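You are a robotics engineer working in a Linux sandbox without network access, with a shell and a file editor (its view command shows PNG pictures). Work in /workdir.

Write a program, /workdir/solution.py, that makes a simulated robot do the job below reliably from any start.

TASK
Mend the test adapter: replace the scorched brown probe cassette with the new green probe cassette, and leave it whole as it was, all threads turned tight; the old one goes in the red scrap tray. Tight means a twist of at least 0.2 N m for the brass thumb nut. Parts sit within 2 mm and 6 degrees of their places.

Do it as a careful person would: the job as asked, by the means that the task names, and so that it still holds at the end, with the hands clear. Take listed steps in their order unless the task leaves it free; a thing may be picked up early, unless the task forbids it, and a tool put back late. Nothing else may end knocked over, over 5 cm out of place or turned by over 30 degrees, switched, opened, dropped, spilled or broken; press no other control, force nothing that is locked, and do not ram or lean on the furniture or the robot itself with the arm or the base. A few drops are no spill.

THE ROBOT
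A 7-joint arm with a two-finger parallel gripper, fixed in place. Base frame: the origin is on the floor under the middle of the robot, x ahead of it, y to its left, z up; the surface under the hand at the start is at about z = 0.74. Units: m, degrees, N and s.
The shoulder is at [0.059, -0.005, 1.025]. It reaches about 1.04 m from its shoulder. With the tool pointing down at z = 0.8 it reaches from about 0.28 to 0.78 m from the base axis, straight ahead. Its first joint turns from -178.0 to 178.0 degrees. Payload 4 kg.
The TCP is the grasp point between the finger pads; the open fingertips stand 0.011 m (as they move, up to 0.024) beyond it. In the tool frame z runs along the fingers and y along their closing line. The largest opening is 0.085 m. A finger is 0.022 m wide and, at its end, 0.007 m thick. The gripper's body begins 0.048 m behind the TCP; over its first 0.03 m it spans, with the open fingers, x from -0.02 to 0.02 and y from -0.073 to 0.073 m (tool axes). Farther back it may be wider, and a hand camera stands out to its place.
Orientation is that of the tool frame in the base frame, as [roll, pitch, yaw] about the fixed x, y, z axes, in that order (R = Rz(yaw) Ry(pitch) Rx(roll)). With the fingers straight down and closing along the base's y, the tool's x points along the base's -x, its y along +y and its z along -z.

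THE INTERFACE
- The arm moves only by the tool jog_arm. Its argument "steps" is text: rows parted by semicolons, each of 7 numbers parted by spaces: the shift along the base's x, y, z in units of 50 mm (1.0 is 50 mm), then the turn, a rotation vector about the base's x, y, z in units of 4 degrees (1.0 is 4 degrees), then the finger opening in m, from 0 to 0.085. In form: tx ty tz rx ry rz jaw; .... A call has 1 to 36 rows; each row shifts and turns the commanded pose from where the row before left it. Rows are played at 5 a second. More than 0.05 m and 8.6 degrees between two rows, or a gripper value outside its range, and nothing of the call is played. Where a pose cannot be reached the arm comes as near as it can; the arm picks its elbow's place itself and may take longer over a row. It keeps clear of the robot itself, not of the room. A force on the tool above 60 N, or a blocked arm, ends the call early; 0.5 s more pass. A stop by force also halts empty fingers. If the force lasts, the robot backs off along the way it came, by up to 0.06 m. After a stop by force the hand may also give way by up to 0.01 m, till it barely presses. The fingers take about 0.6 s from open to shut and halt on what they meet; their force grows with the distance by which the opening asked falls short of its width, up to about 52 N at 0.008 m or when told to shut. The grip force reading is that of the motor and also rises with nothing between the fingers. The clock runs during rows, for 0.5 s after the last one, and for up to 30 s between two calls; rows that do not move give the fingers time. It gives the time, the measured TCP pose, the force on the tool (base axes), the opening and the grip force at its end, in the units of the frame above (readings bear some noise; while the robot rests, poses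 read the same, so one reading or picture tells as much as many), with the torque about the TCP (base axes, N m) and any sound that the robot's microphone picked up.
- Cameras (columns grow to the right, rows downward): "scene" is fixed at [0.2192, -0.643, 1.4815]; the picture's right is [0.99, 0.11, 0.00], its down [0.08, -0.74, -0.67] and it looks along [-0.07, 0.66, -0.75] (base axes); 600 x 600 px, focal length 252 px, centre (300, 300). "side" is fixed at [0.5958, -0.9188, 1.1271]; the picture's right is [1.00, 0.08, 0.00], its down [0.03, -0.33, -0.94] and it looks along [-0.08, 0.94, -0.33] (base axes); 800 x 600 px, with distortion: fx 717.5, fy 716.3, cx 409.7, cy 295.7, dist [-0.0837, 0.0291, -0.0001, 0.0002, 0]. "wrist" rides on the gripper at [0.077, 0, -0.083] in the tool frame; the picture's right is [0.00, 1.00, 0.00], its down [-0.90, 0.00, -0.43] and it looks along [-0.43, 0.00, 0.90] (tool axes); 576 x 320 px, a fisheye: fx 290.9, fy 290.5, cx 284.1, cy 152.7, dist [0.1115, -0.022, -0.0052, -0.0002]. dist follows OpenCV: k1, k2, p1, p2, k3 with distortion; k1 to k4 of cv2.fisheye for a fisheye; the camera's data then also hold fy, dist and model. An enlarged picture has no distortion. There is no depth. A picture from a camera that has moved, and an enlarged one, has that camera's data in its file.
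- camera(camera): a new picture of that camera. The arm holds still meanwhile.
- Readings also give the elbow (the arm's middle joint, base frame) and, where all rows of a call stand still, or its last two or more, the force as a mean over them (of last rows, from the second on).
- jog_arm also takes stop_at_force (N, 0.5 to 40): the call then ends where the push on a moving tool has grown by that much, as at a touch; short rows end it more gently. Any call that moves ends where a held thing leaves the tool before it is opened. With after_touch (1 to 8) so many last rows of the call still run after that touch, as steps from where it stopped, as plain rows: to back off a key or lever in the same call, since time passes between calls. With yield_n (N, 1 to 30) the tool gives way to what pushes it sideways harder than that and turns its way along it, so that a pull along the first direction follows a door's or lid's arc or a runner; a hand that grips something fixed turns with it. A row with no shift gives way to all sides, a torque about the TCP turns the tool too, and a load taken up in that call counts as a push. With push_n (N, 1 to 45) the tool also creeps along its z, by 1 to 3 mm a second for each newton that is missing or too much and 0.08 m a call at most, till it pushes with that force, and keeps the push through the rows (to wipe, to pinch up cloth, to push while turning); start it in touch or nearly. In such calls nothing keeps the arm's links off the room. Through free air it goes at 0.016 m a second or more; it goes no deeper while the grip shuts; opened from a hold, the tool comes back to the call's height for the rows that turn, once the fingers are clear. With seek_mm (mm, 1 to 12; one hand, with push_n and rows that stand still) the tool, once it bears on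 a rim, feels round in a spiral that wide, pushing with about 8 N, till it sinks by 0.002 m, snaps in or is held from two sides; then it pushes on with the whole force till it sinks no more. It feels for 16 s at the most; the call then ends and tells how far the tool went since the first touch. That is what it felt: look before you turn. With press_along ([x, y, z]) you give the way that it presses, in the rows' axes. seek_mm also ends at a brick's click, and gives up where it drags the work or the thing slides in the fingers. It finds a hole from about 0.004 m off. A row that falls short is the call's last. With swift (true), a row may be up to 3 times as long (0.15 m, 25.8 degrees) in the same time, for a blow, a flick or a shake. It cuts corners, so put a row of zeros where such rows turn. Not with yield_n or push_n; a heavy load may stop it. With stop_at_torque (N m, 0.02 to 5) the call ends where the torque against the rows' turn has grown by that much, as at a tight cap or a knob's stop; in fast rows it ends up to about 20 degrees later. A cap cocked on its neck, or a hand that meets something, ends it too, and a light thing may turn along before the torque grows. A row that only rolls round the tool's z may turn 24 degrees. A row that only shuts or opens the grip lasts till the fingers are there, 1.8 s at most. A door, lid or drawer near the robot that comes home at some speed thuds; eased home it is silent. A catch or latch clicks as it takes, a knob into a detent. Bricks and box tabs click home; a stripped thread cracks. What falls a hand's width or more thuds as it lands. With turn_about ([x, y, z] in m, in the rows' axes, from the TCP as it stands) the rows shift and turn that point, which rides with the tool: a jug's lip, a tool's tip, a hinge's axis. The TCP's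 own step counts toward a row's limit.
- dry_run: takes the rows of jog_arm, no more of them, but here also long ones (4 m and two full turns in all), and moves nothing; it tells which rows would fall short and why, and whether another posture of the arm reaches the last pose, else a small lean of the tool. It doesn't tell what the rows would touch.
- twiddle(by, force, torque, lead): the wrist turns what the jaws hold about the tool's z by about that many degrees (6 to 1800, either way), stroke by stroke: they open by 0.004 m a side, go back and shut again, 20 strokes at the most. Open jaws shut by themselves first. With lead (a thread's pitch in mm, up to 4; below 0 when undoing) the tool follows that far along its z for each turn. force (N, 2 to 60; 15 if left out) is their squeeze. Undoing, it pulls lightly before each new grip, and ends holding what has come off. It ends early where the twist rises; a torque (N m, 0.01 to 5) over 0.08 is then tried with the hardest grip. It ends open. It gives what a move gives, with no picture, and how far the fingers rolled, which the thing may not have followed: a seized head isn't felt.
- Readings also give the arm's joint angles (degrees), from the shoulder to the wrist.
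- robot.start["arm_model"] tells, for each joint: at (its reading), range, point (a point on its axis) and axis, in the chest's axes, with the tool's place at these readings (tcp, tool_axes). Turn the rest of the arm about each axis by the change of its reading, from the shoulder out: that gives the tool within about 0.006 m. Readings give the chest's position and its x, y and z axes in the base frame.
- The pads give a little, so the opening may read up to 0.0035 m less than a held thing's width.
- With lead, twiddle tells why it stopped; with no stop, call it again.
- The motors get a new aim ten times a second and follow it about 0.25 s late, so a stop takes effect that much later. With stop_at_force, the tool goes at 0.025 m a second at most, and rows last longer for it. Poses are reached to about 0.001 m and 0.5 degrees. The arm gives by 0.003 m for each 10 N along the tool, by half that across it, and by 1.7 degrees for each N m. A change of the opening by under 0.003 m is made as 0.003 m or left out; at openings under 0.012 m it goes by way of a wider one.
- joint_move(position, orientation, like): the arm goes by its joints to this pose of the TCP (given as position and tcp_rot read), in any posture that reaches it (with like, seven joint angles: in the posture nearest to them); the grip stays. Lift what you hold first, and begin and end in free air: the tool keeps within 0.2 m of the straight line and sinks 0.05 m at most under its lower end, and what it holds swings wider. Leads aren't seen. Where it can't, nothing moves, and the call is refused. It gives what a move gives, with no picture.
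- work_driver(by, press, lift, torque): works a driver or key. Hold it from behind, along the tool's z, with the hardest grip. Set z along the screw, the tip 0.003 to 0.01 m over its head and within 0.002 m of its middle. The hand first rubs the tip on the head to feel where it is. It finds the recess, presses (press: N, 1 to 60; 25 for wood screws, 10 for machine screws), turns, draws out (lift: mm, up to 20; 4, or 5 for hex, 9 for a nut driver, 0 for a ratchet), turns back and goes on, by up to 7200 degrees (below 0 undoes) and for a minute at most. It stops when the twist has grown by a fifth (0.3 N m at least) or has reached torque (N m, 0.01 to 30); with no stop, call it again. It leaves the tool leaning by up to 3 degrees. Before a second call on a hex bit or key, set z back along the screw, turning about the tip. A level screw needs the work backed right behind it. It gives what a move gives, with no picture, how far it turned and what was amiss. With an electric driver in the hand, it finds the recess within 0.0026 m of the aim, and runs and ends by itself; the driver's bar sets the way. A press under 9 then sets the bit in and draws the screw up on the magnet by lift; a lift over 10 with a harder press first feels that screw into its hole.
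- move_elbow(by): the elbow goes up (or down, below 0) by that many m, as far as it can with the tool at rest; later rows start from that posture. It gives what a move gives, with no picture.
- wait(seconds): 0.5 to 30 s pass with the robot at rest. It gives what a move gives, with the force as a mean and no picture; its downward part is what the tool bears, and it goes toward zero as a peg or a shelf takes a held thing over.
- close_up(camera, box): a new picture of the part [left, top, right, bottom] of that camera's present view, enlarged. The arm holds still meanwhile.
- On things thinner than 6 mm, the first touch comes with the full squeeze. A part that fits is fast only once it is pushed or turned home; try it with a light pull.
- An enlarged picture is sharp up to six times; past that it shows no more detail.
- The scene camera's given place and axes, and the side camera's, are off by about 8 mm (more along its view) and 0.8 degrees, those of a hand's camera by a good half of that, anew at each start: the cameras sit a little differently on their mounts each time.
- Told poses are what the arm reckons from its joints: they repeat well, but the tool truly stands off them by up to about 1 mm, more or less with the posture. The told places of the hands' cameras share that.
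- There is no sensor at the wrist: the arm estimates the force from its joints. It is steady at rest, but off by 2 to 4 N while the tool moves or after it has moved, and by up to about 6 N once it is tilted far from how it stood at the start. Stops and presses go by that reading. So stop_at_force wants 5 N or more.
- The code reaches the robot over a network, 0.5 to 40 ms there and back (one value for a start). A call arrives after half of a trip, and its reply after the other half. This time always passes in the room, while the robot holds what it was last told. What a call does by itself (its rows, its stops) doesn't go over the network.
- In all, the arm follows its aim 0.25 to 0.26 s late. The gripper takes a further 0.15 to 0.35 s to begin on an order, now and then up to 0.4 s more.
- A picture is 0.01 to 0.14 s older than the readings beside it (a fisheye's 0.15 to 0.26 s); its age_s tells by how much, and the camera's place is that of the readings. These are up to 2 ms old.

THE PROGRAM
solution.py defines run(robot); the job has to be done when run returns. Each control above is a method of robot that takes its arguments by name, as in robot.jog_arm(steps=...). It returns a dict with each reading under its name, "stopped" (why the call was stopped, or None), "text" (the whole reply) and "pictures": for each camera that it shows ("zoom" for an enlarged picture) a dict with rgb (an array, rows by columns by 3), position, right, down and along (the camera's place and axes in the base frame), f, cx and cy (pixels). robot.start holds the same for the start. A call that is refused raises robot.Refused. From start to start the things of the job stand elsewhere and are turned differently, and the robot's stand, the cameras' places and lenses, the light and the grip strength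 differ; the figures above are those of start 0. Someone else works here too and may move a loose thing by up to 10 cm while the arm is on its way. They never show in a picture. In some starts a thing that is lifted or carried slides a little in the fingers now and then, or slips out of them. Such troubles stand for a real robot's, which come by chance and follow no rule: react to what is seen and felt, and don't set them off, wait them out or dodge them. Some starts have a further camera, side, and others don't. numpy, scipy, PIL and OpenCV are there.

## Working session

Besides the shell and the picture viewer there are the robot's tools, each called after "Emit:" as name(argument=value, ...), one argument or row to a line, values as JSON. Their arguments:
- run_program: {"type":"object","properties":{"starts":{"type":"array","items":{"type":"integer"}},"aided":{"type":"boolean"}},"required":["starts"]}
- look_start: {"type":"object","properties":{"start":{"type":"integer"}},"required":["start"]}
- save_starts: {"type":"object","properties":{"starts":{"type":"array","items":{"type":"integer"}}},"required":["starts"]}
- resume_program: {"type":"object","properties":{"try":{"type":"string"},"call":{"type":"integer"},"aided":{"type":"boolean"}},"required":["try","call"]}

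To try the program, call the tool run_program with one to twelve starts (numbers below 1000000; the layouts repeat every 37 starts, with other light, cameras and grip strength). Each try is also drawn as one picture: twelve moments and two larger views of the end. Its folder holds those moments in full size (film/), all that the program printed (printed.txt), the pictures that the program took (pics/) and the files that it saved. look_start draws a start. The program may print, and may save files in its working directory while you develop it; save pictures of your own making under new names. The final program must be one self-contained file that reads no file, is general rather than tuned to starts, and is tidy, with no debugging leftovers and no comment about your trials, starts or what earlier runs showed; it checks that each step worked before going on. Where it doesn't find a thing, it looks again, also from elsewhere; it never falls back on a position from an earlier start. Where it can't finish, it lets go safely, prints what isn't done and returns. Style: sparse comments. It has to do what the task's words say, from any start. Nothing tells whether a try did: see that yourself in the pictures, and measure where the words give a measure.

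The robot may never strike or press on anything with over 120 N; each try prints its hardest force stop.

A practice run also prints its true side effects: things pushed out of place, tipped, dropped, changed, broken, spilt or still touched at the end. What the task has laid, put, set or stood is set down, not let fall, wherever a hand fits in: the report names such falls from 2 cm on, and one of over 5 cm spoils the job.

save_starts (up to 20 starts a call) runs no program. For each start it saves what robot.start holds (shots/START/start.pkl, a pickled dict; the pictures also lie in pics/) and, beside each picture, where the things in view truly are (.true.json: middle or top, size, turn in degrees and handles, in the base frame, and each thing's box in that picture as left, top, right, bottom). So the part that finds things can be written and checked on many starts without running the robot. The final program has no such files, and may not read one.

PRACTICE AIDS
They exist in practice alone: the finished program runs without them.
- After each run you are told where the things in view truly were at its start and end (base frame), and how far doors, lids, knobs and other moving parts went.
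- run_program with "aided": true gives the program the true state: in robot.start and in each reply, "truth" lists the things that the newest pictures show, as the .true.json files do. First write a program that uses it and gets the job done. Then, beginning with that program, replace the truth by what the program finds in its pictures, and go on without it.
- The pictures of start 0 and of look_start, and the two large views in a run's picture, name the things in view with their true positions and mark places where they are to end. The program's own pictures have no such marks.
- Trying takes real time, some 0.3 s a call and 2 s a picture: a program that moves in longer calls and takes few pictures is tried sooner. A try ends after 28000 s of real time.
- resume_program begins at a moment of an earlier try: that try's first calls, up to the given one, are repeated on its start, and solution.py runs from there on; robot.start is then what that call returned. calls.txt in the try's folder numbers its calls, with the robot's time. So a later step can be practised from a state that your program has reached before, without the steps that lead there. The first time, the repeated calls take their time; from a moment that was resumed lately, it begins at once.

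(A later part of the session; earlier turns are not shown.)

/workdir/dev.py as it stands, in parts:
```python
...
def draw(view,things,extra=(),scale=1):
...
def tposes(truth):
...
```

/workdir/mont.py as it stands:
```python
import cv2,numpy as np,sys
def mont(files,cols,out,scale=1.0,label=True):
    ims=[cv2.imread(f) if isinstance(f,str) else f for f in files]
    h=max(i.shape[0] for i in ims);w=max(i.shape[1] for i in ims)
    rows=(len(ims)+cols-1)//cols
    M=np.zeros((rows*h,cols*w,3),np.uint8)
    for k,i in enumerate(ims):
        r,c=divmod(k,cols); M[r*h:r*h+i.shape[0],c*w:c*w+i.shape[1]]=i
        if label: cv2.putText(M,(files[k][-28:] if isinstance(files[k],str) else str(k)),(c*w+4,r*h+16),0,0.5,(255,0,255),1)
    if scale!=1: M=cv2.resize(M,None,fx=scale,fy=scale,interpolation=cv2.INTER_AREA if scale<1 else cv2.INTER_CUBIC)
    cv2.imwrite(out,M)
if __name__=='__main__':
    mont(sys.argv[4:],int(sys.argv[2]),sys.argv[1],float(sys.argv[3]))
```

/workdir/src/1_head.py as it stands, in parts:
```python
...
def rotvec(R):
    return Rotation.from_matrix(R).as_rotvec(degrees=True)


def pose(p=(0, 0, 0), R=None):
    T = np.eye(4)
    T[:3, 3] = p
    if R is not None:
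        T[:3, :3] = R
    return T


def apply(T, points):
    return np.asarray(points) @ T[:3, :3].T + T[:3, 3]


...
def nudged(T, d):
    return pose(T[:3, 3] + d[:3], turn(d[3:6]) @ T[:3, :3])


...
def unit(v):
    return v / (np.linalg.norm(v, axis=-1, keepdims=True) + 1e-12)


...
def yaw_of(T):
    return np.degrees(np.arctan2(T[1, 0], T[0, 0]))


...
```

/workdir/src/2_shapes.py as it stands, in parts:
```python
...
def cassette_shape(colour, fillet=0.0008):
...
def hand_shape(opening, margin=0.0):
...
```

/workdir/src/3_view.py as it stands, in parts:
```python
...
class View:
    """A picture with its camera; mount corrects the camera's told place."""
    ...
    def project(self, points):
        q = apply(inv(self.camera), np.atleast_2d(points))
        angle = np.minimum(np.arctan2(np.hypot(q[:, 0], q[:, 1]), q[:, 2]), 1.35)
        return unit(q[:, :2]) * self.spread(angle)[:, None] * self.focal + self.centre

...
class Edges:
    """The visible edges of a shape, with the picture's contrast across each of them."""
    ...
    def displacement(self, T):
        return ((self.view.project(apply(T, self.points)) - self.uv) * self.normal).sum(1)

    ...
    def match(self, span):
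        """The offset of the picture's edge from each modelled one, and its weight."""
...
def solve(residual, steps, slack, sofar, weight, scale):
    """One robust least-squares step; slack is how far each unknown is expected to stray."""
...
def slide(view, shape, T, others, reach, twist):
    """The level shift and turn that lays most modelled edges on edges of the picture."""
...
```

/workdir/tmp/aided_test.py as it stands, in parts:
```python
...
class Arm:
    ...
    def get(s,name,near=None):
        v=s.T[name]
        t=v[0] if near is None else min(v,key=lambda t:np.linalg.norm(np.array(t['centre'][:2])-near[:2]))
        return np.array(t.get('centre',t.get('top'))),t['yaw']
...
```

```bash
cd /workdir; cat > ba.py <<'E'
from dev import *
import sys,time,inspect
from scipy.spatial import cKDTree
def allpts(view,shape,T):
    p, t, out, radius = np.split(shape.edges, [3, 6, 9], axis=1)
    side = unit(np.cross(t, unit(p - apply(inv(T), view.eye))))
    facing = (side * out).sum(1, keepdims=True)
    rim = (np.abs(facing) > 0.707) | ~out.any(1, keepdims=True)
    return p + radius * np.where(rim, np.where(facing < 0, -side, side), out)
MAKE={'adapter':adapter_shape,'frame':frame_shape,'nut':nut_shape,'new':lambda fillet=0.0008:cassette_shape('green',fillet)}
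DIM={k:{n:p.default for n,p in inspect.signature(f).parameters.items()} for k,f in MAKE.items()}
kind=lambda n:n.rstrip('12')
groups=[]
for run in ['008_start0','008_start1']:
    S=pickle.load(open(f'runs/{run}/shots.pkl','rb'))
    for tag,names in [('cal',['frame','adapter','nut1','nut2']),('emptyorb',['adapter']),('nutorb',['nut1']),('frameorb',['frame']),('neworb',['new'])]:
        ss=[s for s in S if s['tag']==tag]
        P=tposes(ss[-1]['truth'])
        if tag=='nutorb': P['nut1']=min([P[k] for k in P if 'nut' in k],key=lambda T:T[2,3])
        if 'adapter' in names and tag=='cal': P['adapter']=P['frame']@inv(SEATS['frame'])
        if tag=='cal': A0=P['adapter']
        if tag=='emptyorb': P['adapter']=A0
        V=[View(s['pic'],np.zeros(6),(hand_shape(s['w'],0.0015),pose(s['p'],s['R']))) for s in ss]
        # per view initial alignment on the first thing
        for v in V:
            n=names[0]; sh=SHAPES[n]; oth=[(SHAPES[m],P[m]) for m in P if m!=n]
            A=slide(v,sh,P[n],oth,0.008,2 if 'nut' not in n else 0); A=fit([v],sh,A,oth,np.array([.01,.01,.003,.5,.5,2]),(6,4,3,2))
            D=inv(v.told)@P[n]@inv(A)@v.told; v.mount=np.r_[D[:3,3],rotvec(D[:3,:3])]
        groups.append(dict(run=run,tag=tag,names=names,P=P,V=V))
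for it,span in enumerate([6,5,4,3,3,2,2,2]):
    SH={k:MAKE[k](**DIM[k]) for k in MAKE}
    shp=lambda n:SH.get(kind(n),SHAPES[n])
    dk=[(k,n) for k in DIM for n in DIM[k]]
    alt={(k,n):MAKE[k](**{**DIM[k],n:DIM[k][n]+1e-5}) for k,n in dk}
    col={}; 
    def cols(key,n):
        if key not in col: col[key]=np.arange(n)+sum(map(len,col.values()))
        return col[key]
    for k in dk: cols(k,1)
    rows=[]
    for gi,g in enumerate(groups):
        for vi,v in enumerate(g['V']):
            for n in g['names']:
                T=g['P'][n]; e=Edges(v,shp(n),T,[(shp(m),g['P'][m]) for m in g['P'] if m!=n],span)
                if e.count<5: continue
                off,w=e.match(span); Jb={}
                Jb[('o',gi,n)]=np.array([e.displacement(nudged(T,d))/d.sum() for d in np.diag(STEPS)]).T
                m0=v.mount; J=[]
                for d in np.diag(STEPS): v.mount=m0+d; J.append(e.displacement(T)/d.sum())
                v.mount=m0; Jb[('v',gi,vi)]=np.array(J).T
                idx=cKDTree(np.c_[allpts(v,shp(n),T)]).query(e.points)[1]
                for k in dk:
                    if k[0]==kind(n) and len(alt[k].edges)==len(shp(n).edges):
                        Jb[k]=(((v.project(apply(T,allpts(v,alt[k],T)[idx]))-e.uv)*e.normal).sum(1)/1e-5)[:,None]
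                for k,b in Jb.items(): cols(k,b.shape[1])
                rows.append((Jb,off,w,(gi,n)))
    for r in ['008_start0','008_start1']: cols(r,6)
    N=sum(map(len,col.values())); x=np.zeros(N)
    for sub in range(4):
        H=np.zeros((N,N)); b=np.zeros(N); res={}
        for Jb,off,w,key in rows:
            c=np.concatenate([col[k] for k in Jb]); J=np.hstack(list(Jb.values())); r=J@x[c]-off
            ww=0.5*w/(1+(r/(0.4*span))**2)**2; H[np.ix_(c,c)]+=J.T@(J*ww[:,None]); b[c]+=J.T@(ww*off); res.setdefault(key,[]).extend(abs(r[w>.3]))
        for k,c in col.items():
            if k in dk: H[c,c]+=1/0.001**2
            elif k[0]=='o': H[c,c]+=1/np.array([.01,.01,.0003 if k[2]==groups[k[1]]['names'][0] else .002,.1,.1,5])**2
            elif k[0]=='v':
                g=groups[k[1]]; cm=col[g['run']]; p=1/np.array([.0004]*3+[.08]*3)**2; m=g['V'][k[2]].mount
                H[c,c]+=p; H[cm,cm]+=p; H[c,cm]-=p; H[cm,c]-=p; b[c]-=p*m; b[cm]+=p*m
        x=np.linalg.solve(H,b)
    for k,c in col.items():
        if k in dk: DIM[k[0]][k[1]]+=x[c][0]
        elif k[0]=='o': g=groups[k[1]]; g['P'][k[2]]=nudged(g['P'][k[2]],x[c])
        elif k[0]=='v': v=groups[k[1]]['V'][k[2]]; v.mount=v.mount+x[c]
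    print(it,{k:{n:round(v*1000,2) for n,v in d.items()} for k,d in DIM.items()})
print({k:round(float(np.median(v)),2) for k,v in res.items()})
for r in ['008_start0','008_start1']: print(r,x[col[r]]*[1e3,1e3,1e3,1,1,1])
for g in groups:
    print(g['run'],g['tag'],[(n,g['P'][n][:3,3],round(yaw_of(g['P'][n]),2)) for n in g['names']])
    for v in g['V']: print('    ',(v.mount-x[col[g['run']]])*[1e3,1e3,1e3,1,1,1])
ims=[draw(g['V'][i],[(shp(m),g['P'][m]) for m in g['names']],scale=1.6) for g,i in [(groups[0],2),(groups[0],5),(groups[1],1),(groups[6],2)]]
mont(ims,2,'tmp/a.png')
pickle.dump([dict(g,V=[v.mount for v in g['V']]) for g in groups],open('tmp/ba.pkl','wb'))
E
time python3 ba.py
```

```text
0 {'adapter': {'hx': np.float64(100.41), 'hy': np.float64(60.35), 'fillet': np.float64(5.19), 'bx': np.float64(49.39), 'by': np.float64(28.95), 'lx': np.float64(33.74), 'ly': np.float64(12.17), 'wall': np.float64(4.0), 'bh': np.float64(5.09), 'spacer': np.float64(7.48)}, 'frame': {'wx': np.float64(33.74), 'wy': np.float64(13.91), 'hole': np.float64(3.16)}, 'nut': {'head': np.float64(12.55), 'face': np.float64(11.95), 'collar': np.float64(6.53), 'bore': np.float64(3.04), 'chamfer': np.float64(1.0)}, 'new': {'fillet': np.float64(1.34)}}
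1 {'adapter': {'hx': np.float64(100.48), 'hy': np.float64(60.42), 'fillet': np.float64(5.5), 'bx': np.float64(49.23), 'by': np.float64(29.14), 'lx': np.float64(34.38), 'ly': np.float64(12.05), 'wall': np.float64(4.0), 'bh': np.float64(4.21), 'spacer': np.float64(7.55)}, 'frame': {'wx': np.float64(33.82), 'wy': np.float64(13.82), 'hole': np.float64(3.18)}, 'nut': {'head': np.float64(12.64), 'face': np.float64(12.04), 'collar': np.float64(6.66), 'bore': np.float64(3.11), 'chamfer': np.float64(1.0)}, 'new': {'fillet': np.float64(1.43)}}
2 {'adapter': {'hx': np.float64(100.43), 'hy': np.float64(60.37), 'fillet': np.float64(5.03), 'bx': np.float64(49.22), 'by': np.float64(29.22), 'lx': np.float64(34.27), 'ly': np.float64(12.09), 'wall': np.float64(4.0), 'bh': np.float64(3.67), 'spacer': np.float64(7.63)}, 'frame': {'wx': np.float64(33.82), 'wy': np.float64(13.81), 'hole': np.float64(3.2)}, 'nut': {'head': np.float64(12.64), 'face': np.float64(12.02), 'collar': np.float64(6.72), 'bore': np.float64(3.14), 'chamfer': np.float64(1.0)}, 'new': {'fillet': np.float64(1.42)}}
3 {'adapter': {'hx': np.float64(100.38), 'hy': np.float64(60.34), 'fillet': np.float64(4.96), 'bx': np.float64(49.38), 'by': np.float64(29.22), 'lx': np.float64(34.07), 'ly': np.float64(12.26), 'wall': np.float64(4.0), 'bh': np.float64(3.25), 'spacer': np.float64(7.72)}, 'frame': {'wx': np.float64(33.81), 'wy': np.float64(13.79), 'hole': np.float64(3.21)}, 'nut': {'head': np.float64(12.63), 'face': np.float64(11.99), 'collar': np.float64(6.73), 'bore': np.float64(3.14), 'chamfer': np.float64(1.0)}, 'new': {'fillet': np.float64(1.41)}}
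4 {'adapter': {'hx': np.float64(100.3), 'hy': np.float64(60.29), 'fillet': np.float64(4.67), 'bx': np.float64(49.63), 'by': np.float64(29.22), 'lx': np.float64(33.78), 'ly': np.float64(12.27), 'wall': np.float64(4.0), 'bh': np.float64(2.59), 'spacer': np.float64(7.84)}, 'frame': {'wx': np.float64(33.82), 'wy': np.float64(13.79), 'hole': np.float64(3.21)}, 'nut': {'head': np.float64(12.65), 'face': np.float64(11.97), 'collar': np.float64(6.8), 'bore': np.float64(3.14), 'chamfer': np.float64(1.0)}, 'new': {'fillet': np.float64(1.41)}}
5 {'adapter': {'hx': np.float64(100.25), 'hy': np.float64(60.28), 'fillet': np.float64(4.66), 'bx': np.float64(49.83), 'by': np.float64(29.16), 'lx': np.float64(33.74), 'ly': np.float64(12.32), 'wall': np.float64(4.0), 'bh': np.float64(1.88), 'spacer': np.float64(7.93)}, 'frame': {'wx': np.float64(33.8), 'wy': np.float64(13.78), 'hole': np.float64(3.21)}, 'nut': {'head': np.float64(12.64), 'face': np.float64(11.91), 'collar': np.float64(6.66), 'bore': np.float64(3.13), 'chamfer': np.float64(1.0)}, 'new': {'fillet': np.float64(1.39)}}
6 {'adapter': {'hx': np.float64(100.22), 'hy': np.float64(60.27), 'fillet': np.float64(4.68), 'bx': np.float64(50.04), 'by': np.float64(29.15), 'lx': np.float64(33.58), 'ly': np.float64(12.44), 'wall': np.float64(4.0), 'bh': np.float64(0.96), 'spacer': np.float64(7.98)}, 'frame': {'wx': np.float64(33.8), 'wy': np.float64(13.77), 'hole': np.float64(3.21)}, 'nut': {'head': np.float64(12.65), 'face': np.float64(11.89), 'collar': np.float64(6.59), 'bore': np.float64(3.13), 'chamfer': np.float64(1.0)}, 'new': {'fillet': np.float64(1.37)}}
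7 {'adapter': {'hx': np.float64(100.18), 'hy': np.float64(60.24), 'fillet': np.float64(4.38), 'bx': np.float64(50.32), 'by': np.float64(29.17), 'lx': np.float64(33.6), 'ly': np.float64(12.59), 'wall': np.float64(4.0), 'bh': np.float64(0.05), 'spacer': np.float64(8.02)}, 'frame': {'wx': np.float64(33.8), 'wy': np.float64(13.77), 'hole': np.float64(3.21)}, 'nut': {'head': np.float64(12.64), 'face': np.float64(11.89), 'collar': np.float64(6.55), 'bore': np.float64(3.13), 'chamfer': np.float64(1.0)}, 'new': {'fillet': np.float64(1.32)}}
{(0, 'frame'): 0.16, (0, 'adapter'): 0.2, (0, 'nut1'): 0.42, (0, 'nut2'): 0.79, (1, 'adapter'): 0.34, (2, 'nut1'): 0.3, (3, 'frame'): 0.21, (4, 'new'): 0.14, (5, 'frame'): 0.18, (5, 'adapter'): 0.11, (5, 'nut1'): 0.39, (5, 'nut2'): 0.34, (6, 'adapter'): 0.63, (7, 'nut1'): 0.43, (8, 'frame'): 0.17, (9, 'new'): 0.17}
008_start0 [ 0.969   5.0199 -4.2142  0.0133 -0.2841 -0.0015]
008_start1 [ 3.1243  2.7612 12.75    0.554   0.6839 -0.2975]
008_start0 cal [('frame', array([ 0.5108, -0.0813,  0.7933]), np.float64(-69.84)), ('adapter', array([ 0.5109, -0.0813,  0.7403]), np.float64(-69.86)), ('nut1', array([ 0.4881, -0.0193,  0.8034]), np.float64(-60.12)), ('nut2', array([ 0.5335, -0.1432,  0.8037]), np.float64(-64.03))]
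     [-0.1056 -0.3021  0.0354  0.0362 -0.0201  0.0097]
     [ 0.0123 -0.3338 -0.1911  0.0356  0.0224  0.0032]
     [-0.1339  0.1035  0.0534 -0.0224 -0.0057  0.0189]
     [ 0.0926 -0.0192  0.0683 -0.0063  0.0157  0.01  ]
     [-0.0707 -0.0463  0.0136 -0.019  -0.0045 -0.0197]
     [ 0.0373  0.3318  0.0947 -0.0421  0.0034 -0.0058]
     [-0.0349  0.1107  0.1611 -0.0159  0.0007  0.009 ]
     [-0.7347  0.0286 -0.2237  0.0325 -0.1094 -0.032 ]
008_start0 emptyorb [('adapter', array([ 0.5108, -0.081 ,  0.7409]), np.float64(-69.83))]
     [ 0.1444  0.1765  0.2584 -0.0384 -0.0037  0.0284]
     [ 0.0237 -0.2372 -0.3748  0.0187  0.0129  0.0177]
     [-0.1335  0.2353  0.204  -0.038   0.008  -0.0048]
     [ 0.0247  0.1332 -0.1787  0.0198  0.0055 -0.0286]
     [ 0.0801  0.2122 -0.1953 -0.0155 -0.0055 -0.0105]
008_start0 nutorb [('nut1', array([ 0.64  , -0.1912,  0.7398]), np.float64(112.56))]
     [ 0.1307 -0.0254  0.0264  0.0023  0.0133  0.0008]
     [ 0.05   -0.0002 -0.0312 -0.001   0.0048 -0.0001]
     [ 0.1217 -0.0044 -0.0318  0.0001  0.0129  0.001 ]
008_start0 frameorb [('frame', array([0.633 , 0.0979, 0.7397]), np.float64(9.96))]
     [ 0.0383  0.1296  0.0765 -0.0064 -0.0119  0.0075]
     [ 0.0906 -0.0805  0.2066  0.0059  0.0174 -0.0064]
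     [ 0.0159  0.0533  0.0437  0.0076 -0.0009 -0.0053]
008_start0 neworb [('new', array([0.441 , 0.1265, 0.7393]), np.float64(57.73))]
     [ 0.1861 -0.1911 -0.0136  0.0204  0.021   0.0043]
     [ 0.0249 -0.0959 -0.0367  0.0036  0.0066 -0.0003]
     [ 0.1401 -0.1786  0.035   0.0223  0.0173  0.003 ]
008_start1 cal [('frame', array([ 0.6267, -0.0171,  0.7941]), np.float64(-135.38)), ('adapter', array([ 0.6269, -0.0171,  0.7409]), np.float64(-135.37)), ('nut1', array([0.6737, 0.0293, 0.8041]), np.float64(-150.89)), ('nut2', array([ 0.5798, -0.0634,  0.8041]), np.float64(-120.12))]
     [-0.0377 -0.0008 -0.0491 -0.0297  0.0089  0.0026]
     [ 0.0354  0.0369  0.0283 -0.0123  0.0107 -0.0057]
     [ 0.0215  0.0569 -0.0111 -0.0071 -0.0119 -0.0031]
     [-0.0642  0.0797 -0.0923 -0.0294  0.0121 -0.0218]
     [ 0.0399  0.143  -0.0709 -0.0241  0.0109  0.0086]
     [ 0.0088  0.087   0.1367 -0.0087 -0.0041 -0.0225]
     [-0.0669  0.3314 -0.0204 -0.0389  0.0003  0.0128]
     [ 0.1421 -0.1577 -0.1386  0.019  -0.002   0.036 ]
008_start1 emptyorb [('adapter', array([ 0.6275, -0.0166,  0.7401]), np.float64(-135.31))]
     [ 0.0655 -1.0654 -0.7287  0.1493  0.009   0.0235]
     [-0.7788  0.2133  0.3529 -0.0087 -0.0846 -0.0042]
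     [-0.1234 -0.0641  0.5282  0.0129 -0.0219  0.0235]
     [-0.2472  0.2163  0.0924 -0.0444 -0.0158 -0.0462]
     [ 0.7683 -0.1158  0.3349  0.0171  0.0797  0.0015]
008_start1 nutorb [('nut1', array([0.6425, 0.1491, 0.7397]), np.float64(-157.34))]
     [-0.032  -0.0214 -0.0416  0.0007 -0.0034 -0.    ]
     [ 0.0362 -0.0325  0.007   0.0027  0.0035  0.0005]
     [-0.037  -0.0742 -0.0444  0.0054 -0.0034 -0.0002]
008_start1 frameorb [('frame', array([0.5526, 0.3613, 0.7404]), np.float64(-143.74))]
     [-0.0893  0.1596  0.1059 -0.0045 -0.0259  0.0107]
     [ 0.0333  0.1734  0.0977 -0.025   0.0057 -0.0021]
     [ 0.0515  0.2385 -0.151  -0.0094  0.0124 -0.0136]
008_start1 neworb [('new', array([0.5202, 0.2078, 0.7401]), np.float64(-62.0))]
     [-0.0751 -0.0397 -0.0446  0.0117 -0.0067 -0.0167]
     [ 0.2844  0.0694  0.0195 -0.0091  0.0239  0.0065]
     [ 0.0646 -0.2336 -0.3109  0.0324  0.0024  0.0102]
real	0m10.660s
user	0m11.358s
sys	0m0.903s
```

View /workdir/tmp/a.png

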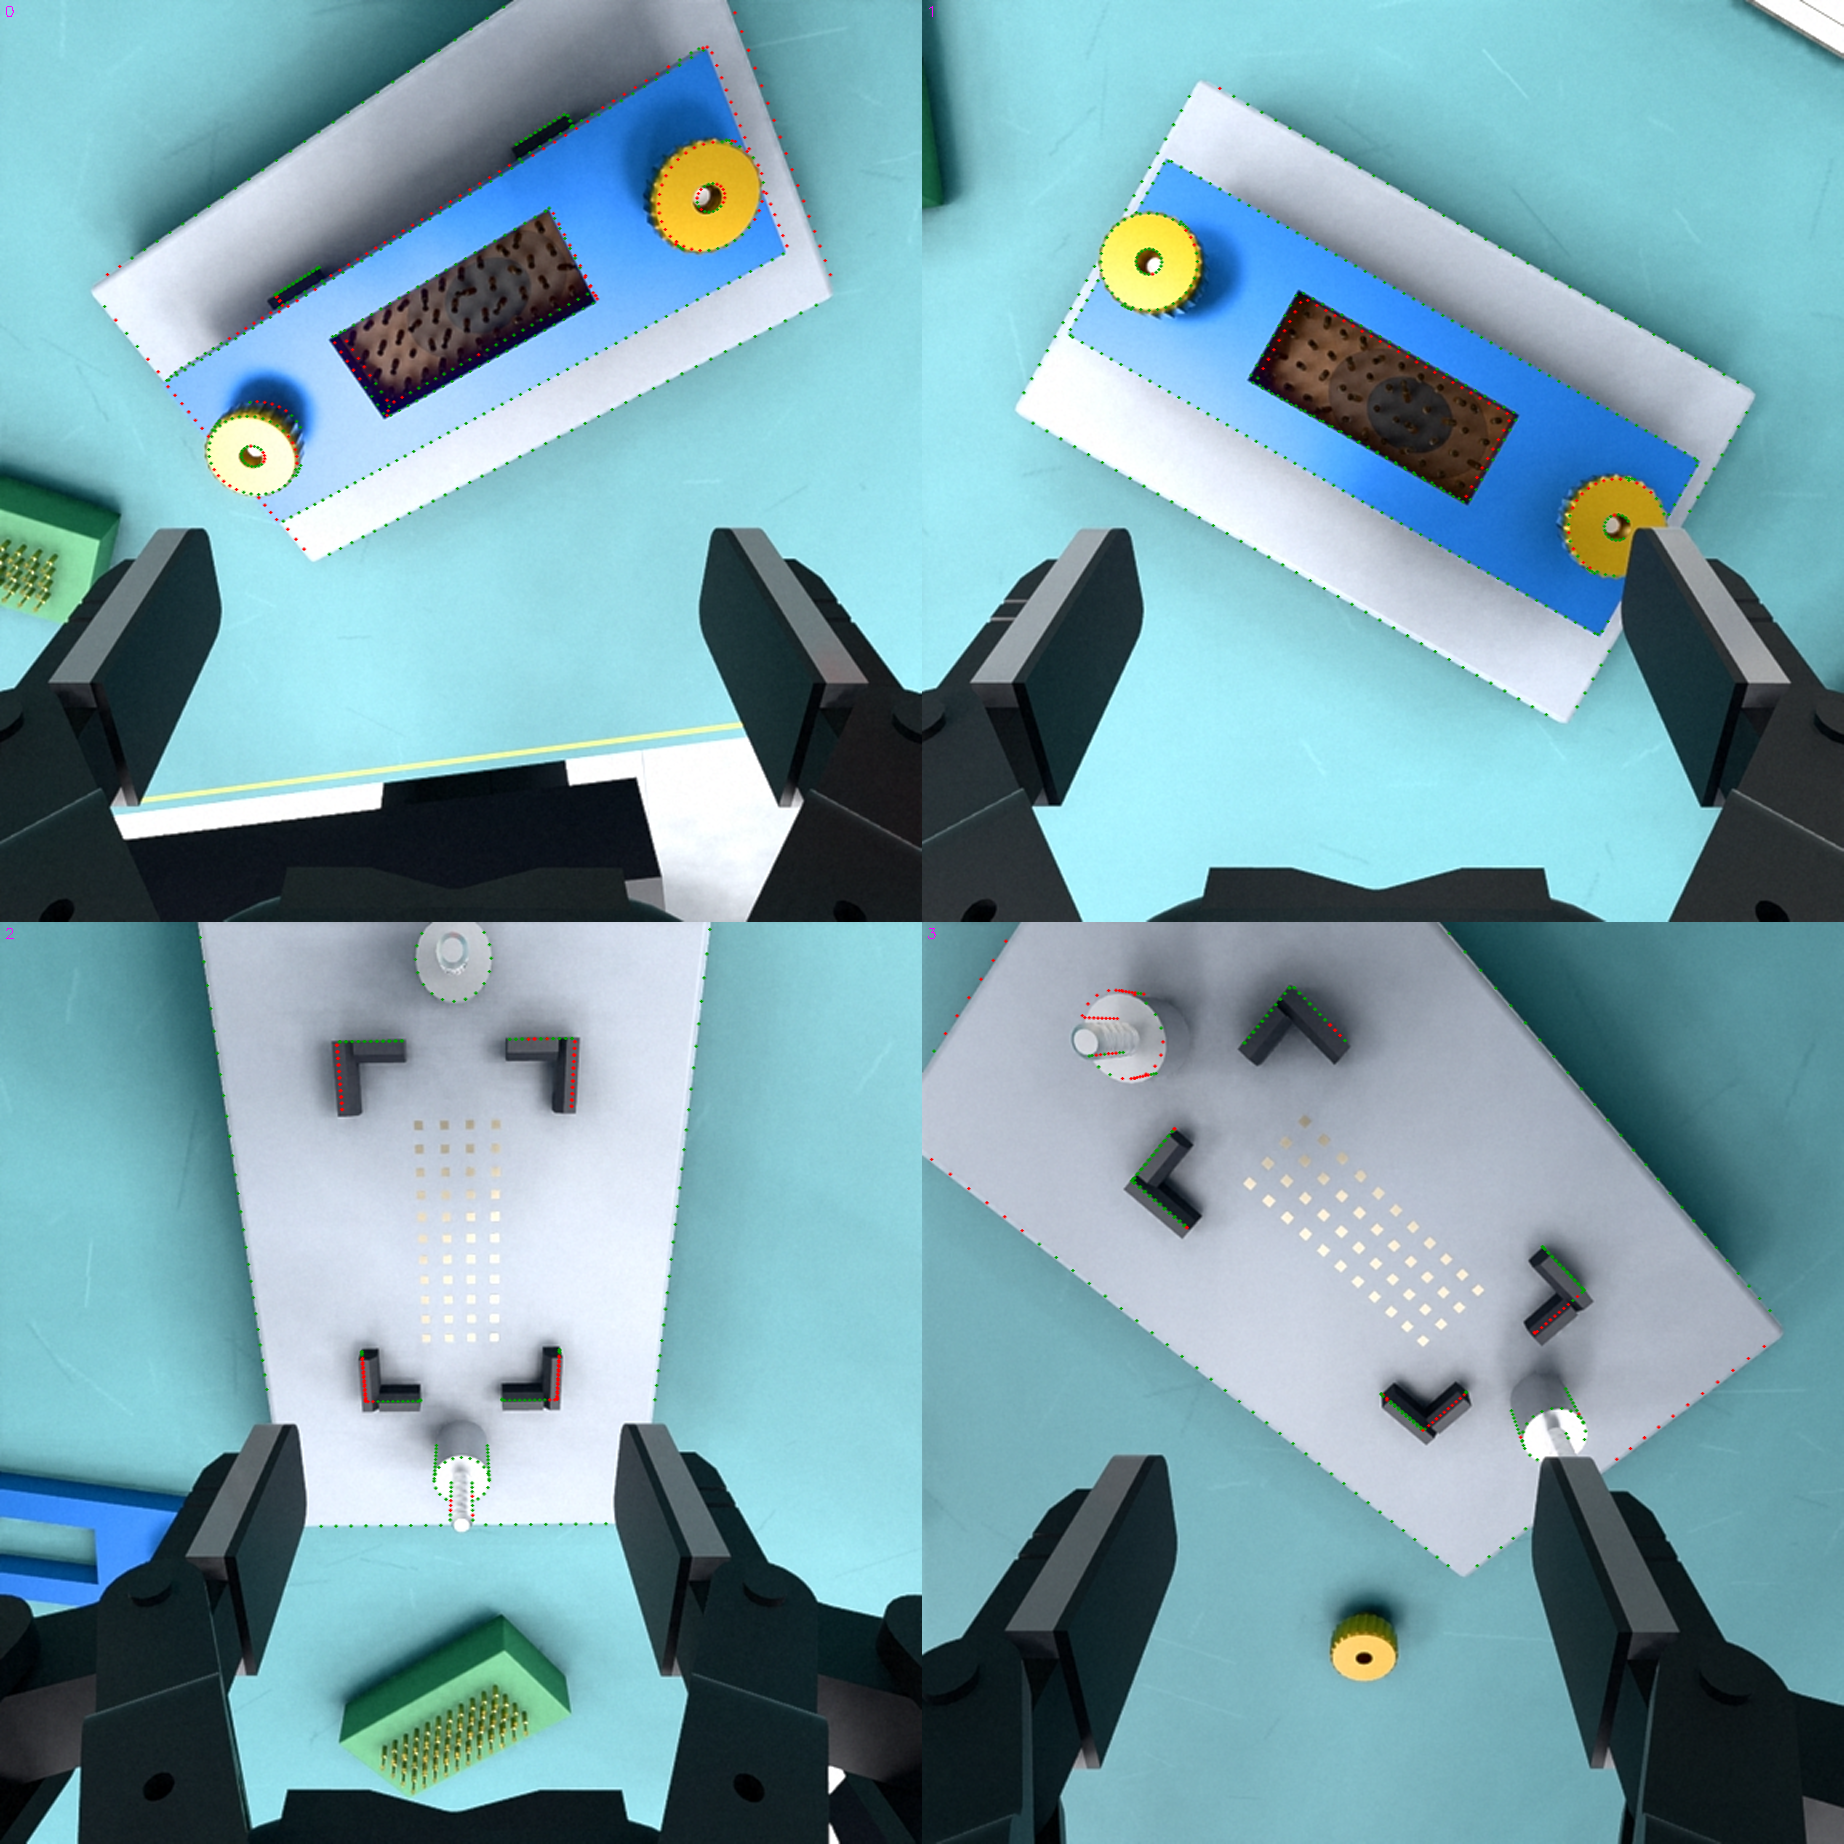

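```bash
cd /workdir; cat > tmp/crop.py <<'E'
import sys; sys.path.insert(0,'/workdir')
from dev import *
G=pickle.load(open('tmp/ba.pkl','rb'))
S=pickle.load(open('runs/008_start0/shots.pkl','rb'))
g=G[1]; ss=[s for s in S if s['tag']=='emptyorb']; A=g['P']['adapter']
ims=[]
def crop(v,p,r=45,k=5):
    u=v.project(p)[0]; im=cv2.getRectSubPix(v.picture['rgb'][:,:,::-1].copy(),(2*r,2*r),tuple(map(float,u)))
    im=(255*(im/255.)**0.6).astype(np.uint8)
    return cv2.resize(im,None,fx=k,fy=k,interpolation=cv2.INTER_CUBIC)
for s,m in list(zip(ss,g['V']))[:4]:
    v=View(s['pic'],m)
    for p in [(0.043,0.022,0.038),(-0.043,0.022,0.038),(0.066,0,0.06)]: ims.append(crop(v,apply(A,p)))
mont(ims,4,'tmp/a.png',0.9,label=False)
E
python3 tmp/crop.py
```

```text
(no output)
```

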